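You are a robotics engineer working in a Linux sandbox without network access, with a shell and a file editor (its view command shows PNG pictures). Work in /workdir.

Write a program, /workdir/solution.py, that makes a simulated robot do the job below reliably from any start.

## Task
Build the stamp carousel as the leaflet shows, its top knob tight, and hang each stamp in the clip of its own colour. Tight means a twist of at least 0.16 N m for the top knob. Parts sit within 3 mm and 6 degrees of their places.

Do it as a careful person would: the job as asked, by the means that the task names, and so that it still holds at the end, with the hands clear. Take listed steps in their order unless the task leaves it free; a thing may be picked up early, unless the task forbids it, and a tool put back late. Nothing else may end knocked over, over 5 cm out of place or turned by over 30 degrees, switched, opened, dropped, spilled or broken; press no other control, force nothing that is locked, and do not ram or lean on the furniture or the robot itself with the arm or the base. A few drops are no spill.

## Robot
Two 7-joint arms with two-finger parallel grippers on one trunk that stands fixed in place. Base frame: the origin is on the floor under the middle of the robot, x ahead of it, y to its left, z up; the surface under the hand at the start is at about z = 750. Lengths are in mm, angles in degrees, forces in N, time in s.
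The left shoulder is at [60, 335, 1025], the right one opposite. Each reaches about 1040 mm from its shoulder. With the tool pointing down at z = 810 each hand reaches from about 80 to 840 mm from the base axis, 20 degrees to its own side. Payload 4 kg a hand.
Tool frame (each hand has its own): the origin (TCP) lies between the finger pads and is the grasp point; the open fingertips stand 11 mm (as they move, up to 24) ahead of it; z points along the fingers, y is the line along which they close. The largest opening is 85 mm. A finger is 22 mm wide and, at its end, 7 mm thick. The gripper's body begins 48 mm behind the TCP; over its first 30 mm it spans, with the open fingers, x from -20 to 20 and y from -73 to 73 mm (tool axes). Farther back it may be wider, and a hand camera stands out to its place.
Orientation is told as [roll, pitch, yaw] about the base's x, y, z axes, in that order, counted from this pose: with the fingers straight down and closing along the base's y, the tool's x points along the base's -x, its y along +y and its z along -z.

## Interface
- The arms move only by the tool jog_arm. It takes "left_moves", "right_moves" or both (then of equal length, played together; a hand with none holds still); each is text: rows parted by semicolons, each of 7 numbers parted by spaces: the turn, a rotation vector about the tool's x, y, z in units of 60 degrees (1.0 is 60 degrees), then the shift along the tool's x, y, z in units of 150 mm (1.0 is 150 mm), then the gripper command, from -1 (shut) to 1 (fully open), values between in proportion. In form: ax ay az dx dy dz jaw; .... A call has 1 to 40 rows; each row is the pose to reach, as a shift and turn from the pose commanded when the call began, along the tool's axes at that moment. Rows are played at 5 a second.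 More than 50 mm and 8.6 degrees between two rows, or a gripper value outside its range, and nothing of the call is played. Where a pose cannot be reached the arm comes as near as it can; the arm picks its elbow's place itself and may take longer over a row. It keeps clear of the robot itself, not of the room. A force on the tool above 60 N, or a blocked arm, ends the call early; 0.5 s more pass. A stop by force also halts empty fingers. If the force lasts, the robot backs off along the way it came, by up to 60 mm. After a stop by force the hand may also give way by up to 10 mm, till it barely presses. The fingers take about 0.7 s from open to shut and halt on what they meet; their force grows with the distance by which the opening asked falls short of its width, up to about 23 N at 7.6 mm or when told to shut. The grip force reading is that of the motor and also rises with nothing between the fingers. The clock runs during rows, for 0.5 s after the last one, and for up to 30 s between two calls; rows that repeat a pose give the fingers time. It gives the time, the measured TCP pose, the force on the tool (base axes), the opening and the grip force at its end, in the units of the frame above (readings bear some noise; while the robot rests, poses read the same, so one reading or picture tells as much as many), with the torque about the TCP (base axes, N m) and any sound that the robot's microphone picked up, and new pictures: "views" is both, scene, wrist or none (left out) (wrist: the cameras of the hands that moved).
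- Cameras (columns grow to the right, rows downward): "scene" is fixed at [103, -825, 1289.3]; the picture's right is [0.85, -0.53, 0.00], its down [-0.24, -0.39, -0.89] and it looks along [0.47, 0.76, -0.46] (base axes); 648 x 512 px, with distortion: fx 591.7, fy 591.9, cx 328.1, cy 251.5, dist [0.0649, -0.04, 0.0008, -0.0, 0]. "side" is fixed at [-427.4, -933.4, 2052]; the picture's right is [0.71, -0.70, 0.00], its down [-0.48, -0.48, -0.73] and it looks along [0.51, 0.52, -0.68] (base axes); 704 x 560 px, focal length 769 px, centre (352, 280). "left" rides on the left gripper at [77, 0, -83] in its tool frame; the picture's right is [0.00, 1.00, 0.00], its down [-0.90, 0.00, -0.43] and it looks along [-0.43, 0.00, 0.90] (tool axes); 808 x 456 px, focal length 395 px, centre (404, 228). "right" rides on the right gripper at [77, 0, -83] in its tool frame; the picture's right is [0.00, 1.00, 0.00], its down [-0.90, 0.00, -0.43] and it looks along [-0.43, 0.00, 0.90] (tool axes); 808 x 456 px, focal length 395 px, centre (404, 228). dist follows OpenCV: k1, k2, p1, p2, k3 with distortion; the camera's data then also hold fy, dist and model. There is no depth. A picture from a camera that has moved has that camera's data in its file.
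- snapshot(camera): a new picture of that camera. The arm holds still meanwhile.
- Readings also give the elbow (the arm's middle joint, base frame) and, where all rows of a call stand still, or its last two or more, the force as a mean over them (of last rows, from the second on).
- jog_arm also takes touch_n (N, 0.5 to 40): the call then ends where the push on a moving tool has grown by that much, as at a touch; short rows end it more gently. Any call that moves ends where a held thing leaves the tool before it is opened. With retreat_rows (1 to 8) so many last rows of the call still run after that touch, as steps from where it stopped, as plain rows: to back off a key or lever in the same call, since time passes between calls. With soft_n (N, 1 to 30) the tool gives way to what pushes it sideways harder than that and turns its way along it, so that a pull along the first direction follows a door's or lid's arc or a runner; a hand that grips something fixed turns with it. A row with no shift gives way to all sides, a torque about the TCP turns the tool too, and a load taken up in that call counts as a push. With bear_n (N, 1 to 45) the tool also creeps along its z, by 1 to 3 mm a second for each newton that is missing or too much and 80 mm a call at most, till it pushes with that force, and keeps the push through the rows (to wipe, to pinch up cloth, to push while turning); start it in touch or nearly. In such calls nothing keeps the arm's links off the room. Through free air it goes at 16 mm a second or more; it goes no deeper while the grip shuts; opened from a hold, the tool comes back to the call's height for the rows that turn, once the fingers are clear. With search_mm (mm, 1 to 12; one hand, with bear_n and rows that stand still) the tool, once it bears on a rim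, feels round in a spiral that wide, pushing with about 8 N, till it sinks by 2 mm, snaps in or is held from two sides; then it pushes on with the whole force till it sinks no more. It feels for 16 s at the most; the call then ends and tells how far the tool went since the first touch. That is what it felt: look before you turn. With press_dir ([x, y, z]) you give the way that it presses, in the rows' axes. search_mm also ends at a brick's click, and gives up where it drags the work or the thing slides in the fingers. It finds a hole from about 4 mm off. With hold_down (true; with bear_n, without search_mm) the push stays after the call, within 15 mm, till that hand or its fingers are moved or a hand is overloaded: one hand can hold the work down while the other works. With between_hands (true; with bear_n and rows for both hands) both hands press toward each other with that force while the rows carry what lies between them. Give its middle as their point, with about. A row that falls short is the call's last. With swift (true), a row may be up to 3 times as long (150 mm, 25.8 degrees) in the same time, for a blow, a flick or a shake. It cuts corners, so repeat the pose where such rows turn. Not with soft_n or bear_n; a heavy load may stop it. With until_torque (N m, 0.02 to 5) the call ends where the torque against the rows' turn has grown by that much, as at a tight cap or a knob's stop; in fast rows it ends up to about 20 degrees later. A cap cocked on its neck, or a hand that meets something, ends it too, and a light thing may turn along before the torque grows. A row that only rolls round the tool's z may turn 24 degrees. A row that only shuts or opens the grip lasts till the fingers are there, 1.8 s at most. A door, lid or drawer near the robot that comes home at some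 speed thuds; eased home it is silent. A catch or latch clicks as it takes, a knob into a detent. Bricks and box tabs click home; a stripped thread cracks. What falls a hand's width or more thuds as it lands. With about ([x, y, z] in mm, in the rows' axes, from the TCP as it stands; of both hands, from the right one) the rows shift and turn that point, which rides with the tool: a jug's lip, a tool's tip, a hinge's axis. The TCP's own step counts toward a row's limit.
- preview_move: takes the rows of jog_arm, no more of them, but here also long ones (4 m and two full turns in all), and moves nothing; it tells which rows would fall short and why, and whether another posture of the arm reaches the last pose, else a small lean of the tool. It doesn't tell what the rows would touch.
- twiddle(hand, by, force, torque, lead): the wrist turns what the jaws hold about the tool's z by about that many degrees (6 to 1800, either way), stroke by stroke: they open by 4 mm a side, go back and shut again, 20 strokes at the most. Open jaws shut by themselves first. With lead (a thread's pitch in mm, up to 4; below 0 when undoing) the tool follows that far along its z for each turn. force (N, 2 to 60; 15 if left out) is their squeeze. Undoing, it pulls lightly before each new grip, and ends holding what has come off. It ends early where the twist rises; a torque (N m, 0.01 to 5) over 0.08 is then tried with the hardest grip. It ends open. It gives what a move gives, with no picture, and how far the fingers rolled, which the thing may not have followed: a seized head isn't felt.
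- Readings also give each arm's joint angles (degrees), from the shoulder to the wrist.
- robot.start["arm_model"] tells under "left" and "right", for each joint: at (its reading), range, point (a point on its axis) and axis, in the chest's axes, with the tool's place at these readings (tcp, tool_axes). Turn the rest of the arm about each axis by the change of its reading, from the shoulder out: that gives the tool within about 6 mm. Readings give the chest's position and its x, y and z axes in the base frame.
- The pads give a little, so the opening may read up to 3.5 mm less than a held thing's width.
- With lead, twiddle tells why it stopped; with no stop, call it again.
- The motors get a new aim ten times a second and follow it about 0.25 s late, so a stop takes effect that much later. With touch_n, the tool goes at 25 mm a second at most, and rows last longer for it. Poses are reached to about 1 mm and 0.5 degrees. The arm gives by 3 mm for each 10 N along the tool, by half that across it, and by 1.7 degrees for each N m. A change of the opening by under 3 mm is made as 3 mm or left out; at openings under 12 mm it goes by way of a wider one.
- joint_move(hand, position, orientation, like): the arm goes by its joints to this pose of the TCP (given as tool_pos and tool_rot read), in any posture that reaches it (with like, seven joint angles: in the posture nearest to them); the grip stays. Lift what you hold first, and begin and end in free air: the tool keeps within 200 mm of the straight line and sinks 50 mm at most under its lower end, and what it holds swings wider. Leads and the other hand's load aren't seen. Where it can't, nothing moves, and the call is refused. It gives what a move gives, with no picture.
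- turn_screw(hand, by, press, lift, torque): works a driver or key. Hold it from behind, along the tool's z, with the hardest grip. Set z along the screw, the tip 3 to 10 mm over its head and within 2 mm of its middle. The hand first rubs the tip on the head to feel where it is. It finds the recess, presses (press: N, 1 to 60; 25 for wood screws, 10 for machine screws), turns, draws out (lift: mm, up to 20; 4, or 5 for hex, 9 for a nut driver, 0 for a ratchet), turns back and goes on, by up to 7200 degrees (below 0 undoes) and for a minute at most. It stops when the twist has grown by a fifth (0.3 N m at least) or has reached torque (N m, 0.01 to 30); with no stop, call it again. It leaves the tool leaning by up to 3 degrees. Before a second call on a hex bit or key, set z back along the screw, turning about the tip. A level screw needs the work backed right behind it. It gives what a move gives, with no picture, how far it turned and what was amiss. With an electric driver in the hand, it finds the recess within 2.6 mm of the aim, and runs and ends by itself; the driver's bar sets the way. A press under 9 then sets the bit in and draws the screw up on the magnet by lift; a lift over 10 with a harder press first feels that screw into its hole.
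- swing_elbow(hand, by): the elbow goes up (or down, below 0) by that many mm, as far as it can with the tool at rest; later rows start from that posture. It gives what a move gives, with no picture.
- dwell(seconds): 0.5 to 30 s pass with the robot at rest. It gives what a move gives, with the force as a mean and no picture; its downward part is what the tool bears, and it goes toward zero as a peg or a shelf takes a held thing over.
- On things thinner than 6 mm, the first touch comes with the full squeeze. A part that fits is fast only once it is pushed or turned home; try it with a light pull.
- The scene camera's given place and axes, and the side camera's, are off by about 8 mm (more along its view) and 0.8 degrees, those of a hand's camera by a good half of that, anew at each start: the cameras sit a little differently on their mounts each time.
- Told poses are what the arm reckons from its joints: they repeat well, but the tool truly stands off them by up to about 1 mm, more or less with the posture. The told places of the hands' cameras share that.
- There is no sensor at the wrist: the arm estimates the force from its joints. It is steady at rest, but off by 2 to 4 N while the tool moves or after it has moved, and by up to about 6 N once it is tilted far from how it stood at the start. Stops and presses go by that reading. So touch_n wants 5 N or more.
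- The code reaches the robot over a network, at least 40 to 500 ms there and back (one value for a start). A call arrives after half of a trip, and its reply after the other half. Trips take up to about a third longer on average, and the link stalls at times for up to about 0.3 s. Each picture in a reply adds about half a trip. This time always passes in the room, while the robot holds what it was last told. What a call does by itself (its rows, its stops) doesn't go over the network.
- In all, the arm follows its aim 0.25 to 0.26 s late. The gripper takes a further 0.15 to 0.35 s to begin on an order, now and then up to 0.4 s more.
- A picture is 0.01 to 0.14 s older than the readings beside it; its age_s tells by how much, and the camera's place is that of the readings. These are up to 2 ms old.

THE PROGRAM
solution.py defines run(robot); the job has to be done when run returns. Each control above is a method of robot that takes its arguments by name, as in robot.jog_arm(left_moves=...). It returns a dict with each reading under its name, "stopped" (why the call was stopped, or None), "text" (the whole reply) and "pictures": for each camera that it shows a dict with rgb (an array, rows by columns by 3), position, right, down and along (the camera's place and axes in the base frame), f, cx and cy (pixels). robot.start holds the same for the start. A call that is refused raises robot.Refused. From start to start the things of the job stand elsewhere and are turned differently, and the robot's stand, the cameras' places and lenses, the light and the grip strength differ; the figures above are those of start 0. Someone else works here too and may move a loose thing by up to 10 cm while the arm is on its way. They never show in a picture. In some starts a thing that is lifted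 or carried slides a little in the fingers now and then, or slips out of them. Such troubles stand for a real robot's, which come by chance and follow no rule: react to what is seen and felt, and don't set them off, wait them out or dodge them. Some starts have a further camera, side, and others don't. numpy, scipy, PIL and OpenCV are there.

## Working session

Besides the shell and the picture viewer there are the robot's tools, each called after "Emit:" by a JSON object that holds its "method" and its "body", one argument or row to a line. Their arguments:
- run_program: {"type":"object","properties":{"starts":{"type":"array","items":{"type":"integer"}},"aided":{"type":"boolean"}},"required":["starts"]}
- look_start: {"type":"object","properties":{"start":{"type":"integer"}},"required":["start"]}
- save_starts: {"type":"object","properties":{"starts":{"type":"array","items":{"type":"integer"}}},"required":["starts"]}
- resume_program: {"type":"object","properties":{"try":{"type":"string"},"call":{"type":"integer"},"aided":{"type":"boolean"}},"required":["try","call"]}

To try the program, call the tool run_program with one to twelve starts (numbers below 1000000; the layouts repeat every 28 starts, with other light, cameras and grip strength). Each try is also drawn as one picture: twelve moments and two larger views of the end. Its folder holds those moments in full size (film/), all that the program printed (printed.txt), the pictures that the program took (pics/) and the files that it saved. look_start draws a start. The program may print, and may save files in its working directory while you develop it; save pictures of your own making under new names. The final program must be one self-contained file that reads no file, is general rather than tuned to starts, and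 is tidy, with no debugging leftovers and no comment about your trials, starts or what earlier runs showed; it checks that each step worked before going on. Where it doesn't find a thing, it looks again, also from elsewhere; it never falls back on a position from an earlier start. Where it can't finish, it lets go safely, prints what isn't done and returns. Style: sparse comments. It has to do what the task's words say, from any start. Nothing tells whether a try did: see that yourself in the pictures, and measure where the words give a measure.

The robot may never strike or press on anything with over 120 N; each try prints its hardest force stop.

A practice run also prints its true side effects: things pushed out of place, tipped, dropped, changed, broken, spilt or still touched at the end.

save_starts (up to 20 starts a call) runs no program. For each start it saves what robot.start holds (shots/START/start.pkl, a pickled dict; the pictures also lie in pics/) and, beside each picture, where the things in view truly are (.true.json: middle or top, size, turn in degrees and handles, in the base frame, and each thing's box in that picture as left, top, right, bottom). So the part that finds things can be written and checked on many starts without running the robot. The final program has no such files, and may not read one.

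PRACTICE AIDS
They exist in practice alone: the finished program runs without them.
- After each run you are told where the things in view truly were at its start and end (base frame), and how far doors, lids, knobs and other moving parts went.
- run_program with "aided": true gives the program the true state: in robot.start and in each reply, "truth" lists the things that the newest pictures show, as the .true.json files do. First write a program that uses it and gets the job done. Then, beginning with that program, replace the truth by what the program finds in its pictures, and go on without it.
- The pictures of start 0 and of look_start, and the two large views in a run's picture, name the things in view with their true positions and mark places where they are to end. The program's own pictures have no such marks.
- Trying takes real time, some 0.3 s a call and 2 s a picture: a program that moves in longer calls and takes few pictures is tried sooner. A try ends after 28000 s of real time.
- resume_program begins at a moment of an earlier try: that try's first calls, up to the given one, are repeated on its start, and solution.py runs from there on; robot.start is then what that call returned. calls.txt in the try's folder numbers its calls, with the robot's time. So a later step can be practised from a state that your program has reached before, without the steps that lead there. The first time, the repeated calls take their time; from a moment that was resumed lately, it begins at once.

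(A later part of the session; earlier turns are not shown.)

```bash
cd /workdir && cat src/i_job.py
```

```text
class Job(Planner):
    """Handles the parts, step by step."""

    twisted = False

    def check_pick(self, arm, part):
        """Looks whether the part and its neighbours still lie as they did."""
        view = arm.look()
        near = [other for other in self.loose() if across(other.centre - part.centre) < 120 and not other.trusted]
        gone = self.doubted([view], near)
        if gone:
            self.forget(gone)
            raise Mishap(f"the {gone[0].name} is no longer where it was")
        return view

    def pick(self, part, route, grip):
        arm = self.take(route.arm)
        arm.travel(route)
        if arm.aim.p[2] > route.hover.p[2] + 15:
            self.check_pick(arm, part)
        arm.opening = grip.opening
        arm.descend(route)
        arm.jaws(grip.opening)
        view, trial = self.check_pick(arm, part), part.at(part.pose)
        fit([resting(trial, 3)], [view], WIDE_FIT, self.scene.parts)
        seen = agreement(trial, [view], self.scene.parts) > BELIEVABLE - 0.1
        pose, there, part.trusted = trial.pose if seen else part.pose, seen or part.trusted, False
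        tool = grip.tool(pose)
        if there and arm.slide(backed(tool, 25)) and arm.creep(tool, 10):
            arm.jaws(0)
            grip.width = grip.width if grip.firm else max(arm.width, 10)
            if abs(arm.width + 1 - grip.width) < 4:
                self.forget([part])
                arm.held, arm.grip, part.pose = part, grip, pose
                return arm
            arm.jaws(grip.opening)
        arm.slide(route.hover)
        if part is not self.foot:
            self.forget([part])
        raise Mishap(f"the {part.name} could not be taken")

    def lift(self, arm):
        start = arm.aim
        if not (arm.slide(start + 12 * UP, step=6) and arm.slide(start + 70 * UP)):
            raise Mishap(f"the {arm.held.name} could not be lifted")
        self.check_hold(arm, arm.look())

    def release(self, arm, back=45):
        part = arm.let_go()
        self.scene.parts.append(part)
        arm.jaws(arm.grip.width + 9)
        arm.slide(backed(arm.aim, back), step=20)
        return part

    def put_down(self, arm, avoid=None):
        part = arm.held
        spots = self.free_spots(arm, part, avoid) or self.free_spots(arm, part)
        slants = (0, ON_EDGE, None) if is_wheel(part) else (0, *LYING, None)
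        route = next(filter(None, (self.rest_route(arm, part, arm.grip, slant, spots) for slant in slants)), None)
        if route is None:
            raise Trouble(f"there is no room to put the {part.name} down")
        rest = route.goal @ arm.grip.pose
        self.take(arm).go(route)
        self.check_hold(arm, arm.look())
        arm.slide(arm.grip.tool(rest + 8 * UP))
        arm.slide(arm.grip.tool(rest + -1 * UP), step=4, touch_n=6)
        self.release(arm)
        view = arm.look()
        fit([resting(part, 3)], [view], WIDE_FIT, self.scene.parts)
        if agreement(part, [view], self.scene.parts) < BELIEVABLE:
            self.forget([part])

    def shift(self, part, avoid=None):
        """Stands or lays the part on a free spot. False if it cannot be taken as things lie."""
        plan = self.plan_shift(part, avoid)
        if plan:
            arm = self.pick(part, *plan[1:])
            self.lift(arm)
            self.put_down(arm, avoid)
        return bool(plan)

    def drag(self, part):
        """Pulls the part clear of its neighbours. False if the fingers cannot get at it."""
        plan = self.plan(part, self.pinches(part), self.drag_route)
        if plan:
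            arm = self.pick(part, *plan[1:])
            route, height = self.drag_route(arm, part, arm.grip), arm.aim.p[2]
            if route:
                arm.slide(route.hover, route.goal, step=5, touch_n=10)
                arm.slide(arm.aim + (height - arm.aim.p[2]) * UP, step=4, touch_n=6)
            self.forget([self.release(arm)])
        return bool(plan)

    def make_room(self, part):
        """Moves whatever keeps the part from being mounted: things beside the carousel, itself or its neighbours."""
        blockers = [other for other in self.in_the_way(self.site) if other is not part]
        if not (any(map(self.shift, blockers)) or self.shift(part, part if lean(part.pose.R) < 5 else None)
                or any(self.shift(other, part) for other in self.hindrances(part))
                or any(map(self.drag, sorted(blockers + [part], key=lambda other: lean(other.pose.R) < 5)))):
            self.forget([part])
            raise Mishap(f"there is no way to take the {part.name}")

    def tidy(self, wanted=None):
        """Empties the hands of all but the wanted part, and finds what was lost."""
        if self.foot not in self.scene.parts:
            self.leave_foot()
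        for arm in self.arms:
            if arm.held and arm.held is not wanted:
                self.put_down(arm)
        lost = [part for part in self.missing() if part is wanted or part not in self.vain_hunts]
        if lost and not any(arm.held for arm in self.arms):
            self.hunt()

    def move_foot(self):
        shift = (self.site - self.foot.pose.p) * (1, 1, 0)

        def onward(arm, foot, grip):
            tools = self.clear_way(foot, grip, [foot.pose + 10 * UP, foot.pose + shift + 10 * UP], need=4)
            route = self.pick_route(arm, foot, grip)
            return tools and arm.trace(route.posture, tools)[1] < math.inf and route

        plan = self.plan(self.foot, self.grips(self.foot, SLANTED[:3]), onward)
        if not plan:
            raise Mishap("there is no way to carry the foot")
        arm = self.pick(self.foot, *plan[1:])
        start = arm.aim
        arm.slide(start + 15 * UP, step=5)
        arm.slide(start + 15 * UP + shift, step=12)
        self.leave_foot()

    def leave_foot(self):
        arm = min(self.arms, key=lambda arm: across(arm.tool.p - self.foot.pose.p) * (arm.held is not self.foot))
        if arm.held:
            arm.slide(arm.aim + -15 * UP, step=5, touch_n=18)
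            arm.let_go()
        self.foot.pose = Pose([*self.foot.pose.p[:2], TABLE])
        self.scene.parts.append(self.foot)
        arm.jaws(40)
        arm.slide(arm.aim + 70 * UP, step=20)
        if not self.check_carousel([arm.look()]):
            self.find_carousel()

    def prepare(self):
        """Clears the ground round the carousel and brings the foot within reach of both arms."""
        self.choose_site()
        for _ in range(12):
            try:
                self.tidy()
                if across(self.site - self.foot.pose.p) < 12:
                    self.site = self.foot.pose.p
                if any(map(self.shift, self.in_the_way(self.site))):
                    continue
                if across(self.site - self.foot.pose.p) < 12:
                    return
                self.move_foot()
            except Mishap as mishap:
                print(mishap)
                if self.foot in self.scene.parts and not self.missing():
                    self.find_carousel()
                    self.choose_site()

    def approach(self, arm, route):
        """Carries the part to the route's hover; measures it and the carousel from above and there."""
        arm.travel(route)
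        if arm.aim.p[2] > route.hover.p[2] + 5:
            self.check_work(arm, route)
        arm.descend(route)
        self.check_work(arm, route)

    def check_work(self, arm, route=None):
        view, before, seat = arm.look(), arm.grip.pose, self.seat(arm.held)
        if not self.check_hold(arm, view):
            raise Mishap(f"the {arm.held.name} cannot be made out in the fingers")
        if not self.check_carousel([view]):
            self.find_carousel()
            raise Mishap("the carousel was not seen in its place")
        change = before.offset(arm.grip.pose)
        if route and (across(self.seat(arm.held).p - seat.p) > 8 or np.linalg.norm(change[3:]) > 8):
            raise Mishap(f"the way for the {arm.held.name} has changed")

    def lower(self, arm, pose):
        """Lowers the held part over the spindle; its tip and the step below the thread are felt for."""
        goal = arm.grip.tool(pose)
        arm.slide(arm.grip.tool(Pose([*pose.p[:2], self.foot.pose.p[2] + SPINDLE_TOP + 3], pose.R)))
        start = arm.aim
        for _ in range(4):
            if arm.slide(goal, touch_n=6) or arm.tool.p[2] < goal.p[2] + 2.2:
                return
            arm.feel()
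            goal = Pose([*arm.tool.p[:2], min(goal.p[2], arm.tool.p[2] + 1)], goal.R)
        arm.slide(Pose([*arm.tool.p[:2], start.p[2] + 15], start.R), step=15)
        raise Mishap(f"the {arm.held.name} did not go over the spindle")

    def slip_on(self, arm):
        seat = self.as_shown(arm.held)
        self.lower(arm, self.lowest_hold(arm.grip, seat))
        self.release(arm, 70).pose = seat

    def screw_on(self, arm):
        knob = arm.held
        seat = self.seat(knob)
        self.lower(arm, seat + UNSCREWED * UP)
        arm.slide(arm.aim + -2 * UP, touch_n=5)
        self.scene.parts.append(arm.let_go())
        if lean(-arm.aim.R) > 3:
            arm.jaws(arm.grip.width + 12)
        self.tighten(arm, knob)

    def tighten(self, arm, knob):
        """Turns till the twist has stopped the fingers twice in a row."""
        self.twisted, stopped = False, False
        for _ in range(12):
            if arm.opening:
                grip = band_grip(knob, KNOB.bands[0], heading(arm.aim.R[:, 0]), 0)
                arm.slide(grip.tool(Pose(self.seat(knob).p + UP)))
            before, (rolled, stopped) = stopped, arm.twiddle(540)
            self.twisted = before and stopped and rolled < 60
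            if self.twisted:
                break
        knob.pose = self.seat(knob)
        arm.slide(arm.aim + 60 * UP, step=20)

    def hang(self, arm):
        stamp = arm.held

        def way():
            return [arm.grip.tool(pose) for pose in self.clip_way(stamp)]

        before, mouth, _ = way()
        if arm.creep(before, 8) and arm.creep(mouth, 10):
            if self.check_carousel([arm.look()]) and across(way()[1].p - arm.tool.p) < 4:
                arm.slide(way()[2], step=5, touch_n=6)
                self.release(arm)
                return
        arm.slide(before, before + 45 * UP, step=12)
        raise Mishap(f"the {stamp.name} did not enter its clip")

    def confirm(self, arm, part):
        """Checks that the part sits in its place, if need be from other sides too."""
        views = [arm.look()]
        if not (self.check_carousel(views) and self.seen_seated(part, views)):
            self.forget([part])
            if not self.seen_seated(part, self.find_carousel()):
                raise Mishap(f"the {part.name} is not in its place")

    def fetch(self, part):
        """Takes the part up for mounting; None if it first had to be looked for or moved."""
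        if part in self.missing() and (part.pose is None or not self.seen_seated(part, self.find_carousel())):
            raise Mishap(f"the {part.name} was not found")
        if part.mounted:
            return None
        if part.shape is KNOB and self.straighten(self.parts["small wheel"]):
            self.straighten(self.parts["small wheel"])
        plan = self.plan(part, self.grips(part, (0,)), self.mount_route)
        if plan is None and is_stamp(part) and lean(part.pose.R) < 5:
            plan = self.plan(part, self.grips(part, SLANTED[1:]), self.mount_route)
        if plan is None:
            self.make_room(part)
            return None
        arm = self.pick(part, *plan[1:])
        self.lift(arm)
        return arm

    def mount(self, part):
        failures = 0
        for _ in range(20):
            if part.mounted or failures > 7 or self.vain_hunts.get(part, 0) > 3:
                break
            self.unrest = 2.0 * max(0, failures - 1)
            try:
                if not self.mounted() and across(self.site - self.foot.pose.p) > 25:
                    self.prepare()
                self.site = self.foot.pose.p
                self.tidy(part if failures % 3 < 2 else None)
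                arm = next((arm for arm in self.arms if arm.held is part), None) or self.fetch(part)
                route = arm and self.mount_route(arm, part, arm.grip)
                if route:
                    self.approach(arm, route)
                    (self.hang if is_stamp(part) else self.screw_on if part.shape is KNOB else self.slip_on)(arm)
                    self.confirm(arm, part)
                elif arm:
                    self.put_down(arm)
            except Mishap as mishap:
                print(mishap)
                failures += 1
        self.unrest = 0.0
        return part.mounted

    def straighten(self, part):
        """Sets a hanging stamp or the small wheel right, if it is askew. True if it was."""
        goal, hangs = self.as_shown(part), is_stamp(part)
        way = [pose + UP * (5 if hangs else 1) for pose in (part.pose, goal)] + [goal]
        skip = [self.wheel_of(part)] if hangs else self.scene.parts

        def onward(arm, _, grip):
            tools = self.clear_way(part, grip, way, skip, 1)
            return tools and arm.route(tools)

        crooked = abs(part.pose.offset(goal)[5]) > (4.5 if hangs else 3)
        if hangs:
            neck = UP * part.shape.seat
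            crooked |= lean(part.pose.R) > 5 or np.linalg.norm(goal(neck) - part.pose(neck)) > 2.7
        plan = crooked and part.mounted and self.plan(part, self.grips(part, SLANTED[:5 if hangs else 1]), onward)
        if plan:
            arm = self.pick(part, *plan[1:])
            arm.slide(*map(arm.grip.tool, way), step=5, touch_n=8)
            self.release(arm, 45 if hangs else 70)
            self.confirm(arm, part)
        return bool(plan)

    def inspect(self):
        """Looks the hanging stamps over. One that a second round of views misses too counts as lost."""
        self.tidy()
        doubted = list(filter(is_stamp, self.mounted()))
        for _ in range(2):
            if doubted:
                views = self.find_carousel()
                doubted = [part for part in doubted if not self.seen_seated(part, views)]
        self.forget(doubted)
        for stamp in filter(is_stamp, self.mounted()):
            self.straighten(stamp)

    def stack(self, *names):
        for name in names:
            if not self.mount(self.parts[name]):
                raise Trouble(f"the {name} could not be mounted")

    def hang_all(self, colours):
        stamps = [self.parts[colour + " stamp"] for colour in colours]
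        for _ in range(3):
            for stamp in sorted(stamps, key=lambda stamp: lean(stamp.pose.R) if stamp in self.loose() else 180):
                self.mount(stamp)
            try:
                self.inspect()
                if all(stamp.mounted for stamp in stamps):
                    return
            except Mishap as mishap:
                print(mishap)

    def tight(self):
        knob = self.parts["knob"]
        return self.twisted and knob.mounted and knob.pose.p[2] < self.seat(knob).p[2] + 2.7

    def fasten(self):
        """Screws the knob on, and goes back to it if it is not tight or not down."""
        knob = self.parts["knob"]
        for _ in range(3):
            self.stack("knob")
            plan = not self.tight() and self.plan(knob, self.grips(knob, (0,)), self.pick_route)
            if not plan:
                return
            _, route, grip = plan
            try:
                arm = self.take(route.arm)
                arm.go(route)
                arm.jaws(grip.opening)
                self.tighten(arm, knob)
                self.confirm(arm, knob)
            except Mishap as mishap:
                print(mishap)

    def build(self):
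        self.stack("first sleeve", "large wheel")
        self.hang_all(LARGE_COLOURS)
        self.stack("second sleeve", "small wheel")
        self.fasten()
        self.hang_all(LARGE_COLOURS + SMALL_COLOURS)

    def undone(self):
        names = [f"the {name} is not in its place" for name, part in self.parts.items() if not part.mounted]
        return names + ["the knob is not tight"] * (not self.tight())

    def finish(self):
        """Lets go of whatever is still held and takes the hands away."""
        for arm in sorted(self.arms, key=lambda arm: not arm.held):
            try:
                if arm.held is self.foot:
                    self.leave_foot()
                elif arm.held:
                    self.put_down(arm)
            except Trouble:
                if arm.held:
                    arm.slide(arm.aim + (TABLE + 20 - arm.aim.p[2]) * UP, touch_n=6)
                    self.release(arm)
            try:
                arm.park()
            except Trouble:
                arm.slide(arm.aim + 60 * UP)


def run(robot):
    job = Job(robot)
    try:
        job.survey()
        job.prepare()
        job.build()
    except (Trouble, robot.Refused) as trouble:
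        print(trouble)
    job.finish()
    print("Not done: " + "; ".join(job.undone()) if job.undone() else "The carousel is built and all stamps hang.")
```

```bash
cd /workdir && cat src/a_base.py src/b_shape.py src/c_chain.py
```

```text
"""Builds the stamp carousel and hangs the eight stamps in their clips."""
import itertools
import math

import cv2
import numpy as np
from scipy.spatial.transform import Rotation

UP = np.array([0.0, 0.0, 1.0])
DOWN = np.diag([-1.0, 1.0, -1.0])
TABLE = 750.0
BOARD = 8.0


class Trouble(Exception):
    """A step could not be done."""


class Mishap(Trouble):
    """Something went wrong that another try may mend."""


def unit(v):
    v = np.asarray(v, float)
    return v / np.maximum(np.linalg.norm(v, axis=-1, keepdims=True), 1e-9)


def cross(a, b):
    return a[..., [1, 2, 0]] * b[..., [2, 0, 1]] - a[..., [2, 0, 1]] * b[..., [1, 2, 0]]


def grid(*axes):
    return np.stack(np.meshgrid(*axes, indexing="ij"), -1).reshape(-1, len(axes))


def turn(vector):
    """Rotation matrix of a rotation vector in degrees."""
    return cv2.Rodrigues(np.radians(np.asarray(vector, float)))[0]


def turn_of(R):
    return Rotation.from_matrix(R).as_rotvec(degrees=True)


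def yawed(angle):
    return turn(UP * angle)


def heading(v):
    return math.degrees(math.atan2(v[1], v[0]))


def toward(angle):
    return yawed(angle)[:, 0]


def wrap(angle, period=360.0):
    return (angle + period / 2) % period - period / 2


def lean(R):
    return math.degrees(math.acos(np.clip(R[2, 2], -1, 1)))


def across(v):
    return math.hypot(v[0], v[1])


def off_line(points, a, b):
    """Level distances of the points from the stretch between a and b."""
    points, way = (points - a)[..., :2], (b - a)[:2]
    t = np.clip(points @ way / max(way @ way, 1e-9), 0, 1)
    return np.linalg.norm(points - t[..., None] * way, axis=-1)


def shortest_turn(a, b):
    axis = cross(a, b)
    return turn(unit(axis) * math.degrees(math.atan2(np.linalg.norm(axis), a @ b)))


class Pose:
    def __init__(self, p=(0, 0, 0), R=np.eye(3)):
        self.p, self.R = np.array(p, float), np.array(R, float)

    def __matmul__(self, other):
        return Pose(self.p + self.R @ other.p, self.R @ other.R)

    def __call__(self, points):
        return self.p + np.asarray(points, float) @ self.R.T

    def __add__(self, shift):
        return Pose(self.p + shift, self.R)

    def local(self, points):
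        return (points - self.p) @ self.R

    def inverse(self):
        return Pose(-self.p @ self.R, self.R.T)

    def nudged(self, x):
        return Pose(self.p + x[:3], turn(x[3:6]) @ self.R)

    def offset(self, other):
        return np.r_[other.p - self.p, turn_of(other.R @ self.R.T)]

    def path(self, other, step=45.0, swing=8.0):
        x = self.offset(other)
        n = max(1, math.ceil(max(np.linalg.norm(x[:3]) / step, np.linalg.norm(x[3:]) / swing)))
        return [self.nudged(x * k / n) for k in range(1, n + 1)]


def spun(pose, angle):
    return Pose(pose.p, pose.R @ yawed(angle))


def stood_up(pose, place):
    return Pose(place, shortest_turn(pose.R[:, 2], UP) @ pose.R)


def backed(tool, distance):
    return tool + -distance * tool.R[:, 2]


def hand_down(camera_side, tilt=0.0):
    """Tool axes with the camera toward that heading; a tilt raises the camera."""
    return yawed(camera_side + 180) @ turn([0, tilt, 0]) @ DOWN


class Lathe:
    """A turned solid; with mouth, a sector round the heading 'facing' is cut away."""

    def __init__(self, profile, paint, at=(0, 0), mouth=0.0, facing=0.0, sides=32):
        self.paint, self.at, self.mouth, self.axes = paint, np.array([*at, 0.0]), mouth, yawed(facing)
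        profile = np.array(profile, float)
        a = np.radians(facing + np.linspace(mouth, 360 - mouth, sides + 1))
        r, z = profile.T
        self.grid = self.at + np.stack([np.outer(np.cos(a), r), np.outer(np.sin(a), r), np.tile(z, (len(a), 1))], -1)
        self.low, self.high, self.wide = z.min() - 3, z.max() + 3, r.max() + 3
        section = np.zeros((int((self.high - self.low) * 5) + 1, int(self.wide * 5) + 1), np.uint8)
        cv2.fillPoly(section, [np.rint((profile - [0, self.low]) * 5).astype(np.int32)], 1)
        outer, inner = (cv2.distanceTransform(m, cv2.DIST_L2, 5) for m in (1 - section, section))
        self.table = (outer - inner + section) / 5

    def gap(self, points):
        x, y, z = np.moveaxis((points - self.at) @ self.axes, -1, 0)
        r = np.hypot(x, y)
        rc, zc = np.minimum(r, self.wide), np.clip(z, self.low, self.high)
        d = self.table[((zc - self.low) * 5).astype(int), (rc * 5).astype(int)] + np.hypot(r - rc, z - zc)
        if self.mouth:
            a = math.radians(self.mouth)
            d = np.maximum(d, x * math.sin(a) - abs(y) * math.cos(a))
        return d


class Box:
    mouth = 0.0

    def __init__(self, hx, hy, bottom, top, paint, at=(0, 0)):
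        self.paint = paint
        self.centre, self.half = np.array([*at, (bottom + top) / 2]), np.array([hx, hy, (top - bottom) / 2])
        corners = (1, -1), (1, 1), (-1, 1), (-1, -1), (1, -1)
        self.grid = self.centre + self.half * np.array([[[0, 0, -1], [x, y, -1], [x, y, 1], [0, 0, 1]] for x, y in corners])

    def gap(self, points):
        return box_gap(points, self.centre, self.half)


def box_gap(points, centre, half):
    q = abs(points - centre) - half
    return np.linalg.norm(np.maximum(q, 0), axis=-1) + np.minimum(q.max(-1), 0)


class Shape:
    """Edges for fitting to pictures and surface points for colours and clearances."""

    def __init__(self, *solids, pitch=2.5):
        self.solids = solids
        edges, skin = [], []

        def edge(a, b, n1, n2):
            length = np.linalg.norm(b - a)
            if length > 1e-6 and n1 @ n2 < 0.99999:
                n = max(1, round(length / pitch))
                for t in (np.arange(n) + 0.5) / n:
                    edges.append([*(a + (b - a) * t), *((b - a) / length), *n1, *n2, length / n / pitch])

        for index, solid in enumerate(solids):
            G = solid.grid
            N = unit(cross(G[1:, 1:] - G[:-1, :-1], G[:-1, 1:] - G[1:, :-1]))
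            hollow = np.allclose(G[0, 0], G[0, -1])
            for i, j in np.ndindex(N.shape[:2]):
                if j or hollow:
                    edge(G[i, j], G[i + 1, j], N[i, j - 1], N[i, j])
                if i or not solid.mouth:
                    edge(G[i, j], G[i, j + 1], N[i - 1, j], N[i, j])
                (a, b), (c, d) = G[i:i + 2, j:j + 2]
                along = int(np.linalg.norm(b - a) / pitch) + 1
                for t in (np.arange(along) + 0.5) / along:
                    e, f = a + (b - a) * t, c + (d - c) * t
                    n = int(np.linalg.norm(f - e) / pitch) + 1
                    skin += [[*(e + (f - e) * (k + 0.5) / n), *N[i, j], index] for k in range(n)]
            for j in range(N.shape[1] if solid.mouth else 0):
                edge(G[0, j], G[0, j + 1], N[0, j], unit(G[0, 0] - G[1, 0]))
                edge(G[-1, j], G[-1, j + 1], N[-1, j], unit(G[-1, 0] - G[-2, 0]))
        edges, skin = np.array(edges), np.array(skin)
        edges = edges[self.gap(edges[:, :3]) > -0.4]
        self.points, self.tangents, self.face1, self.face2 = (edges[:, k:k + 3] for k in (0, 3, 6, 9))
        self.length, self.sharp = edges[:, 12], (self.face1 * self.face2).sum(1) < 0.8
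        skin = skin[self.gap(skin[:, :3] + skin[:, 3:6]) > 0.3]
        skin = skin[np.unique(np.c_[skin[:, :3] // pitch, np.rint(skin[:, 3:6])], axis=0, return_index=True)[1]]
        self.skin, self.normals = skin[:, :3], skin[:, 3:6]
        self.paints = np.array([solid.paint for solid in solids])[skin[:, 6].astype(int)]
        self.cloud = np.vstack([self.skin, self.points[self.sharp]])
        self.height = max(solid.grid[..., 2].max() for solid in solids)
        self.centre = UP * self.height / 2
        self.radius = np.linalg.norm(self.cloud - self.centre, axis=1).max()

    def gap(self, points):
        return np.min([solid.gap(points) for solid in self.solids], 0)

    def hides(self, points, eye):
        """Which points lie behind this shape; all in its own frame."""
        ray, to_centre = unit(eye - points), self.centre - points
        middle = (ray * to_centre).sum(1)
        chord = np.sqrt(np.maximum(self.radius ** 2 + middle ** 2 - (to_centre ** 2).sum(1), 0))
        t, end = np.maximum(middle - chord, 1.5), middle + chord
        hidden = np.zeros(len(points), bool)
        live = np.flatnonzero(t < end)
        while len(live):
            steps = t[live, None] + [0, 2, 4]
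            gap = self.gap(points[live, None] + ray[live, None] * steps[..., None])
            hidden[live] = gap.min(1) < -0.35
            t[live] += 4 + np.maximum(gap[:, 2], 2)
            live = live[~hidden[live] & (t[live] < end[live])]
        return hidden

    def outline(self, eye):
        """The edge points seen from there, and their weights."""
        ray = eye - self.points
        a, b = (self.face1 * ray).sum(1) > 0, (self.face2 * ray).sum(1) > 0
        i = np.flatnonzero((a != b) | (self.sharp & a & b))
        i = i[~self.hides(self.points[i], eye)]
        broadside = np.linalg.norm(cross(self.tangents[i], unit(ray[i])), axis=1)
        return i, self.length[i] * broadside * np.where(a[i] != b[i], 1, 0.45)


HUB, SLEEVE, FOOT_TOP, SPINDLE_TOP = 17.0, 52.0, 18.0, 167.5


def wheel_shape(reach):
    solids = [Lathe([(4.25, 0), (14, 0), (14, HUB), (4.25, HUB), (4.25, 0)], "black")]
    for k in range(4):
        way, half = toward(90 * k)[:2], (reach - 26) / 2
        solids.append(Box(*((5, half) if k % 2 else (half, 5)), 0, 5, "black", way * reach / 2))
        solids.append(Lathe([(8, 0), (14, 0), (14, 5), (8, 5), (8, 0)], str(k), way * reach, 45, 90 * k, 20))
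    shape = Shape(*solids)
    shape.reach, shape.bands = reach, [(12.5, 14, 5.5)]
    return shape


def stamp_shape(hx, hy, block, neck, head, radius, height):
    handle = [(0, block), (6.4, block), (5, block + 2.7), (5, neck), (radius, head), (radius, height - 3.8),
              (radius - 0.6, height - 1.2), (radius - 2.1, height), (0, height)]
    shape = Shape(Box(hx - 1, hy - 1.1, 0, 3, "rubber"), Box(hx, hy, 3, block, "wood"), Lathe(handle, "0"))
    shape.head, shape.bands = head, [((head + height - 3.8) / 2, radius, 6)]
    shape.length[shape.points[:, 2] > block + 0.1] *= 1.5
    shape.length[(np.hypot(*shape.points[:, :2].T) < 7) & (shape.points[:, 2] < neck)] *= 2
    shape.seat = neck + (head - neck) * 3 / (radius - 5)
    return shape


FOOT = Shape(Lathe([(0, 0), (59.7, 0), (59.7, 8), (58.5, 9.3), (9, 16), (0, 16)], "enamel", sides=72),
             Lathe([(0, 14), (3.75, 14), (3.75, SPINDLE_TOP - 2.5), (2.7, SPINDLE_TOP), (0, SPINDLE_TOP)], "steel", sides=24))
TUBE = Shape(Lathe([(4.2, 0), (9, 0), (9, SLEEVE), (4.2, SLEEVE), (4.2, 0)], "steel"))
KNOB = Shape(Lathe([(0, 10), (4, 10), (4, 0), (9, 0), (9, 13), (14.7, 16.5), (14.7, 26), (8, 28.2), (0, 29)], "0"))
PLANK = Shape(Box(135, 105, 0, BOARD, "wood"), pitch=8)
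LARGE_WHEEL, SMALL_WHEEL = wheel_shape(64), wheel_shape(40)
LARGE_STAMP = stamp_shape(23.2, 10.2, 15.8, 38, 45.5, 12.5, 60)
SMALL_STAMP = stamp_shape(12.2, 12.2, 10.4, 29.5, 36, 11.3, 50.5)
SMALL_STAMP.paints[np.linalg.norm(SMALL_STAMP.skin - UP * SMALL_STAMP.height, axis=1) < 7] = "label"
LARGE_STAMP.paints[(abs(LARGE_STAMP.normals[:, 1]) > 0.9) & (LARGE_STAMP.paints == "wood")] = "label"
LABEL = np.array([(x, -10.2, z, 1, 0, 0, 0.7) for x in np.linspace(-19, 19, 16) for z in (4.7, 14.2)]
                 + [(x, -10.2, z, 0, 0, 1, 1) for x in (-20.2, 20.2) for z in (6, 8.3, 10.6, 13)])
# Where the pads may close on a part: height on its axis, radius there, and how far the fingertips reach past.
TUBE.bands, KNOB.bands, FOOT.bands = [(SLEEVE - 10, 9, 5)], [(21.3, 14.7, 6), (5, 9, 4.5)], [(SPINDLE_TOP - 24, 3.75, 10)]


def fingertip(opening):
    """How far the fingertips stand ahead of the TCP."""
    return math.sqrt(57.5 ** 2 - (min(opening, 85) / 2 - 5.5) ** 2) - 33


def hand_boxes(opening):
    """Centres and half sizes of the boxes that hold the hand, in the tool frame."""
    y, tip = opening / 2, fingertip(opening)
    finger = [(-11, 11, y, y + 7.8, tip - 37.5, tip), (-7.5, 7.5, y + 4, y + 13, tip - 45, tip - 7),
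              (-17.5, 17.5, y + 2, y + 28, tip - 58, tip - 36), (-17.5, 17.5, 12, max(y + 40, 68), -90, tip - 55)]
    body = [(-20, 20, -42, 42, -100, -48), (-38, 38, -38, 38, -170, -98), (-46, 46, -46, 46, -330, -140),
            (-54, -30, -25, 25, -118, -83), (62, 100, -15, 15, -114, -81), (30, 75, -15, 15, -125, -98),
            (35, 85, -47, 47, -168, -137)]
    boxes = np.array(finger + [(a, b, -d, -c, e, f) for a, b, c, d, e, f in finger] + body, float)
    return (boxes[:, ::2] + boxes[:, 1::2]) / 2, (boxes[:, 1::2] - boxes[:, ::2]) / 2


class Chain:
    """Kinematics of one arm."""

    def __init__(self, model, chest):
        self.zero = np.array(model["at"], float)
        self.low, self.high = np.array(model["range"], float).T
        self.axes = unit(np.array(model["axis"]) @ chest.R.T)
        self.points = chest(model["point"])
        self.tool = chest @ Pose(model["tcp"], np.array(model["tool_axes"]).T)
        self.skew = np.array([cross(np.eye(3), a) for a in self.axes])
        self.skew2 = self.skew @ self.skew
        self.shoulder, self.wrist = self.points[1], self.tool.local(self.points[5])

    def forward(self, q):
        """Tool pose, Jacobian and joint places."""
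        a = np.radians(q - self.zero)[:, None, None]
        turns = np.eye(3) + np.sin(a) * self.skew + (1 - np.cos(a)) * self.skew2
        shifts = self.points - (turns @ self.points[..., None])[..., 0]
        R, t = np.empty((8, 3, 3)), np.zeros((8, 3))
        R[0] = np.eye(3)
        for k in range(7):
            t[k + 1] = t[k] + R[k] @ shifts[k]
            R[k + 1] = R[k] @ turns[k]
        axes = (R[:7] @ self.axes[..., None])[..., 0]
        joints = (R[:7] @ self.points[..., None])[..., 0] + t[:7]
        tool = Pose(t[7], R[7]) @ self.tool
        return tool, np.vstack([cross(axes, tool.p - joints).T * math.pi / 180, axes.T]), joints

    def follow(self, q, goal):
        """Least-motion inverse kinematics, as the robot does it for rows."""
        q = q.copy()
        for _ in range(6):
            tool, J, _ = self.forward(q)
            error = np.r_[goal.p - tool.p, np.degrees(cv2.Rodrigues(goal.R @ tool.R.T)[0][:, 0])]
            if abs(error).max() < 0.2:
                return q
            step = J.T @ np.linalg.solve(J @ J.T + 1e-4 * np.eye(6), error)
            q += step
        return None

    def margin(self, q):
        """Degrees left to the nearest joint stop."""
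        return min((q - self.low).min(), (self.high - q).min())

    def postures(self, goal, swivels):
        """Joint angles that reach the pose, for each swivel and either bend of the wrist."""
        wrist, found = goal(self.wrist), []
        for swivel in swivels:
            q = np.array([0, 35, swivel, 90, 0, 0, 0.0])
            for _ in range(14):
                tool, J, joints = self.forward(q)
                error = wrist - joints[5]
                if abs(error).max() < 0.5:
                    break
                K = cross(J[3:].T, joints[5] - joints)[[0, 1, 3]].T * math.pi / 180
                step = K.T @ np.linalg.solve(K @ K.T + 1e-3 * np.eye(3), error)
                q[[0, 1, 3]] += step * min(1, 35 / abs(step).max())
            else:
                continue
            z, aim, roll, pitch = tool.R[:, 2], goal.R[:, 2], J[3:, 4], J[3:, 5]
            way = cross(pitch, z)
            q[4] = math.degrees(math.atan2(cross(roll, way) @ aim, way @ aim))
            q[5] = math.degrees(math.acos(np.clip(z @ aim, -1, 1)))
            tool, J, _ = self.forward(q)
            q[6] = turn_of(goal.R @ tool.R.T) @ J[3:, 6]
            for option in (wrap(q), wrap(q * [1, 1, 1, 1, 1, -1, 1] + [0, 0, 0, 0, 180, 0, 180])):
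                if self.margin(option) > 2:
                    found.append(option)
        return found
```

```bash
cd /workdir && cat src/d_view.py
```

```text
LENS = Pose((77, 0, -82.7), Rotation.from_euler("xyz", [-25.48, 0, 90], degrees=True).as_matrix())

CORNERS = grid((-1, 1), (-1, 1), (-1, 1))
# Hue and its spread, least and most saturation, least and most brightness against the table's grey.
PAINTS = {
    "red": (1, 7, 0.42, 2, 0.35, 9), "yellow": (45, 5, 0.56, 2, 0.35, 9), "green": (124, 19, 0.3, 2, 0.25, 9),
    "blue": (224, 10, 0.34, 2, 0.3, 9), "pink": (337, 9, 0.24, 0.7, 0.5, 9), "orange": (23, 5, 0.55, 2, 0.7, 9),
    "teal": (179, 12, 0.32, 2, 0.35, 9), "purple": (270, 13, 0.28, 2, 0.35, 9), "brass": (40, 7, 0.55, 2, 0.2, 9),
    "wood": (29, 8, 0.2, 0.66, 0.2, 9), "black": (0, 999, -1, 0.3, -1, 0.7), "table": (0, 999, -1, 0.1, 0.45, 1.6),
    "cloth": (50, 30, 0.06, 0.22, 1.0, 9),
}


def like_paint(hsv, name, shade=1.0):
    hue, saturation, value = np.moveaxis(hsv, -1, 0)
    tone, spread, pale, deep, dark, bright = PAINTS[name]
    like = np.exp(-0.5 * (wrap(hue - tone) / spread) ** 2)
    for inside in (saturation - pale, deep - saturation, 0.4 * (value / shade - dark), 0.4 * (bright - value)):
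        like *= np.clip(inside / 0.1 + 0.5, 0, 1)
    return like


class Camera:
    """How a hand's camera truly sits on its mount, and its colour cast."""

    def __init__(self):
        self.error, self.grey = np.zeros(6), np.full(3, 120, np.float32)


class View:
    def __init__(self, picture, camera, opening):
        u, _, vt = np.linalg.svd(np.array([picture["right"], picture["down"], picture["along"]]).T)
        self.told = Pose(picture["position"], u @ vt)
        self.tool = self.told @ LENS.inverse()
        self.camera, self.opening, self.rgb = camera, opening, np.asarray(picture["rgb"])
        self.focal, self.middle = picture["f"], np.array([picture["cx"], picture["cy"]]) - 0.5
        self.size = np.array(self.rgb.shape[1::-1])
        self.image = cv2.GaussianBlur(self.rgb.astype(np.float32), (0, 0), 0.6)
        self.maps = {}
        self.remount()

    def remount(self):
        self.eye = self.told @ Pose().nudged(self.camera.error)
        self.free = np.ones(self.rgb.shape[:2], np.uint8)
        for centre, half in list(zip(*hand_boxes(self.opening)))[:8]:
            corners = self.pixels(self.tool(centre + (half + 0.8) * CORNERS))
            cv2.fillConvexPoly(self.free, cv2.convexHull(np.rint(corners).astype(np.int32)), 0)

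    def pixels(self, points):
        q = self.eye.local(points)
        return q[..., :2] / np.maximum(q[..., 2:], 1) * self.focal + self.middle

    def shows(self, points):
        """Which points lie in the picture and not behind the fingers."""
        uv = self.pixels(points)
        inside = ((uv > 3) & (uv < self.size - 4)).all(-1)
        seen = inside & (self.pick(self.free, uv) > 0)
        near = inside & ~seen & (self.tool.local(points)[..., 2] < 30)
        if near.any():
            eye = self.tool.local(self.eye.p)
            ray = 1 / (self.tool.local(points[near]) - eye + 1e-6)[:, None]
            centre, half = (b[:8] for b in hand_boxes(self.opening))
            a, b = (centre - half - 0.6 - eye) * ray, (centre + half + 0.6 - eye) * ray
            enter, leave = np.minimum(a, b).max(-1), np.maximum(a, b).min(-1)
            seen[near] = ~((enter < leave) & (enter > 0) & (enter < 1)).any(1)
        return seen

    def pick(self, image, uv):
        u, v = np.moveaxis(np.clip(np.rint(uv), 0, self.size - 1).astype(int), -1, 0)
        return image[v, u]

    def normals(self, points, tangents):
        uv = self.pixels(points)
        return uv, unit(self.pixels(points + tangents * 0.5) - uv)[:, ::-1] * [1, -1]

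    def edges(self, points, tangents, reach):
        """For each model edge point: the picture's edge nearby, its normal and its strength."""
        uv, normal = self.normals(points, tangents)
        k = np.arange(-reach - 2, reach + 3)
        side = normal[:, None, None, ::-1] * [-1, 1] * np.array([[-1], [0], [1.0]])
        at = (uv[:, None, None] + normal[:, None, None] * k[:, None, None] + side).astype(np.float32)
        line = cv2.remap(self.image, at.reshape(len(uv), -1, 2), None, cv2.INTER_LINEAR, borderMode=cv2.BORDER_REPLICATE)
        line = line.reshape(len(uv), len(k), 3, 3).mean(2)
        step = line[:, 2:] - line[:, :-2]
        step += 0.7 * (step - step.mean(-1, keepdims=True))
        step = np.linalg.norm(step, axis=-1) / (line.mean((1, 2))[:, None] + 25)
        a, b, c, k = step[:, :-2], step[:, 1:-1], step[:, 2:], k[2:-2]
        merit = np.where((b >= a) & (b > c), np.sqrt(b) * np.exp(-0.5 * (k / (0.8 * reach)) ** 2), 0)
        rows, j = np.arange(len(uv)), merit.argmax(1)
        a, b, c = a[rows, j], b[rows, j], c[rows, j]
        off = np.clip(k[j] + (a - c) / np.minimum(2 * (a - 2 * b + c), -1e-6), -reach - 1, reach + 1)
        return uv + normal * off[:, None], normal, np.clip((b - 0.05) / 0.25, 0, 1) * (merit[rows, j] > 0)

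    def contrast(self, uv, normal):
        """Strength, 0 to 1, of edges with that normal at or next to those pixels."""
        if "edges" not in self.maps:
            light = cv2.GaussianBlur(self.image.mean(-1), (0, 0), 2) + 25
            image = self.image + 0.7 * (self.image - self.image.mean(-1, keepdims=True))
            gx, gy = (cv2.Sobel(image, -1, *d, scale=0.25) for d in ((1, 0), (0, 1)))
            xx, xy, yy = (np.einsum("ijk,ijk->ij", a, b) / light ** 2 for a, b in ((gx, gx), (gx, gy), (gy, gy)))
            ways = [toward(22.5 * k)[:2].tolist() for k in range(8)]
            steps = [np.sqrt(np.maximum(c * c * xx + 2 * c * s * xy + s * s * yy, 0)) for c, s in ways]
            maps = [np.clip((steps[k] - 1.3 * steps[k - 4] - 0.04) * 1000, 0, 255).astype(np.uint8) for k in range(8)]
            self.maps["edges"] = np.dstack([m // 2 + cv2.dilate(m, np.ones((3, 3))) // 2 for m in maps])
        way = np.rint(np.arctan2(normal[:, 1], normal[:, 0]) * 8 / math.pi).astype(int) % 8
        u, v = np.moveaxis(np.clip(np.rint(uv), 0, self.size - 1).astype(int), -1, 0)
        return self.maps["edges"][v, u, way] / np.float32(255)

    def paint(self, name):
        """How like that paint each pixel is, 0 to 255."""
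        if name not in self.maps:
            self.maps[name] = (like_paint(self.hsv(self.image), name) * 255).astype(np.uint8)
        return self.maps[name]

    def hsv(self, rgb):
        return cv2.cvtColor(rgb / self.camera.grey, cv2.COLOR_RGB2HSV)

    def colours(self, points):
        return self.hsv(self.pick(self.image, self.pixels(points))[None])[0]


class Part:
    def __init__(self, name, shape, colours=(), pose=None, label=0.0):
        self.name, self.shape, self.colours, self.pose = name, shape, colours, pose
        self.mounted, self.trusted, self.label = False, False, label

    @property
    def centre(self):
        return self.pose(self.shape.centre)

    def cloud(self):
        return self.pose(self.shape.cloud)

    def at(self, pose):
        return Part(self.name, self.shape, self.colours, pose, self.label)


def unhidden(points, view, others):
    seen = view.shows(points)
    for other in others:
        if seen.any():
            seen[seen] = ~other.shape.hides(other.pose.local(points[seen]), other.pose.local(view.eye.p))
    return seen


def in_front(part, view, others):
    """The other parts that may cover this one in the view."""
    ray = unit(part.centre - view.eye.p)
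    return [other for other in others if other is not part and other.name != part.name
            and np.linalg.norm(cross(other.centre - view.eye.p, ray)) < other.shape.radius + part.shape.radius]


def outline(part, view, others=()):
    """Edge points in the part's frame, their directions and weights, and the share of the outline in view."""
    eye = part.pose.local(view.eye.p)
    i, weight = part.shape.outline(eye)
    edges = np.c_[part.shape.points[i], part.shape.tangents[i], weight]
    if part.label > 1 and unit(eye)[1] < -0.2:
        edges = np.vstack([edges, LABEL[~part.shape.hides(LABEL[:, :3], eye)]])
    seen = edges[unhidden(part.pose(edges[:, :3]), view, in_front(part, view, others))]
    return seen[:, :3], seen[:, 3:6], seen[:, 6], seen[:, 6].sum() / edges[:, 6].sum()


def pad_edges(opening):
    tip, inner, outer = fingertip(opening) - 0.7, opening / 2 - 0.25, opening / 2 + 7.6
    ends = np.array([[(9.5, inner, tip), (9.5, outer, tip)], [(9.5, outer, tip), (9.8, outer + 0.1, tip - 7.4)],
                     [(9.5, inner, tip), (-9.5, inner, tip)], [(-9.5, inner, tip), (-11.1, inner + 0.5, tip - 36.8)]])
    a, b = np.vstack([ends, ends * [1, -1, 1]]).transpose(1, 0, 2)
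    t = np.linspace(0.12, 0.88, 12)[:, None, None]
    return (a + (b - a) * t).reshape(-1, 3), np.tile(unit(b - a), (12, 1))


class Prior:
    """What is known of a part's pose: spreads in mm and degrees along some axes, about one of its points."""

    def __init__(self, part, spread, axes=np.eye(3), pivot=None):
        self.part, self.pose = part, part.pose
        self.pivot = part.shape.centre if pivot is None else pivot
        self.weight = np.kron(np.eye(2), axes.T) / np.array(spread, float)[:, None]

    def error(self):
        now = self.part.pose
        return self.weight @ np.r_[now(self.pivot) - self.pose(self.pivot), turn_of(now.R @ self.pose.R.T)]

    def move(self, x):
        R = turn(x[3:]) @ self.part.pose.R
        self.part.pose = Pose(self.part.pose(self.pivot) + x[:3] - R @ self.pivot, R)


def fit(priors, views, reaches=(4, 3, 2), others=(), calibrate=False):
    """Moves the parts, and if asked the cameras' mounts, till their outlines lie on the pictures' edges."""
    cameras = list({view.camera: 0 for view in views}) if calibrate else []
    size = 6 * (len(priors) + len(cameras))
    mount_weight = np.diag([1 / 5.0] * 3 + [1 / 0.4] * 3)
    for reach in reaches:
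        matches = []
        for view in views:
            for k, prior in enumerate(priors):
                part = prior.part
                if (abs(view.pixels(part.centre) - view.middle) < view.size / 2 + 3 * part.shape.radius).all():
                    points, tangents, weight, _ = outline(part, view, others)
                    if len(points) > 5:
                        uv, normal, strength = view.edges(part.pose(points), tangents @ part.pose.R.T, reach)
                        matches.append((view, k, points, uv, normal, weight * strength ** 2))
            if calibrate and view.opening > 80:
                points, tangents = pad_edges(view.opening)
                uv, normal, strength = view.edges(view.tool(points), tangents @ view.tool.R.T, reach)
                matches.append((view, None, view.tool(points), uv, normal, 0.3 * strength ** 2))
        for _ in range(4):
            H, g = np.zeros((size, size)), np.zeros(size)
            for view, k, points, uv, normal, weight in matches:
                X = points if k is None else priors[k].part.pose(points)
                q = view.eye.local(X)
                miss = ((view.pixels(X) - uv) * normal).sum(1)
                slope = np.c_[normal, -(normal * q[:, :2]).sum(1) / q[:, 2]] * view.focal / q[:, 2:]
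                J = np.zeros((len(X), size))
                if k is not None:
                    push, lever = slope @ view.eye.R.T, X - priors[k].part.pose(priors[k].pivot)
                    J[:, 6 * k:6 * k + 6] = np.c_[push, np.radians(cross(lever, push))]
                if calibrate:
                    c = 6 * (len(priors) + cameras.index(view.camera))
                    J[:, c:c + 6] = -np.c_[slope, np.radians(cross(q, slope))]
                weight = weight / (1 + (miss / (0.3 * reach)) ** 2)
                H += J.T @ (J * weight[:, None])
                g += J.T @ (miss * weight)
            known = [(p.weight, p.error()) for p in priors] + [(mount_weight, mount_weight @ c.error) for c in cameras]
            for k, (W, error) in enumerate(known):
                H[6 * k:6 * k + 6, 6 * k:6 * k + 6] += W.T @ W
                g[6 * k:6 * k + 6] += W.T @ error
            step = -np.linalg.solve(H, g).reshape(-1, 6)
            for prior, x in zip(priors, step):
                prior.move(x)
            for camera, x in zip(cameras, step[len(priors):]):
                camera.error = camera.error + x
            for view in views if calibrate else ():
                view.remount()


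def calibrate_on_pads(views):
    """The open fingers tell where the camera sits on the hand."""
    first, steps = views[0], np.arange(-18, 18.1, 1.2)
    points, tangents = pad_edges(first.opening)
    points, shifts = first.tool(points), grid(steps, steps, steps)
    normal = first.normals(points, tangents @ first.tool.R.T)[1]
    uv = first.pixels(points - (shifts @ first.eye.R.T)[:, None])
    score = sum(view.contrast(uv, normal).mean(1) for view in views)
    first.camera.error = first.camera.error + np.r_[shifts[score.argmax()], 0, 0, 0]
    for view in views:
        view.remount()
    fit([], views, (5, 3, 2), calibrate=True)
```

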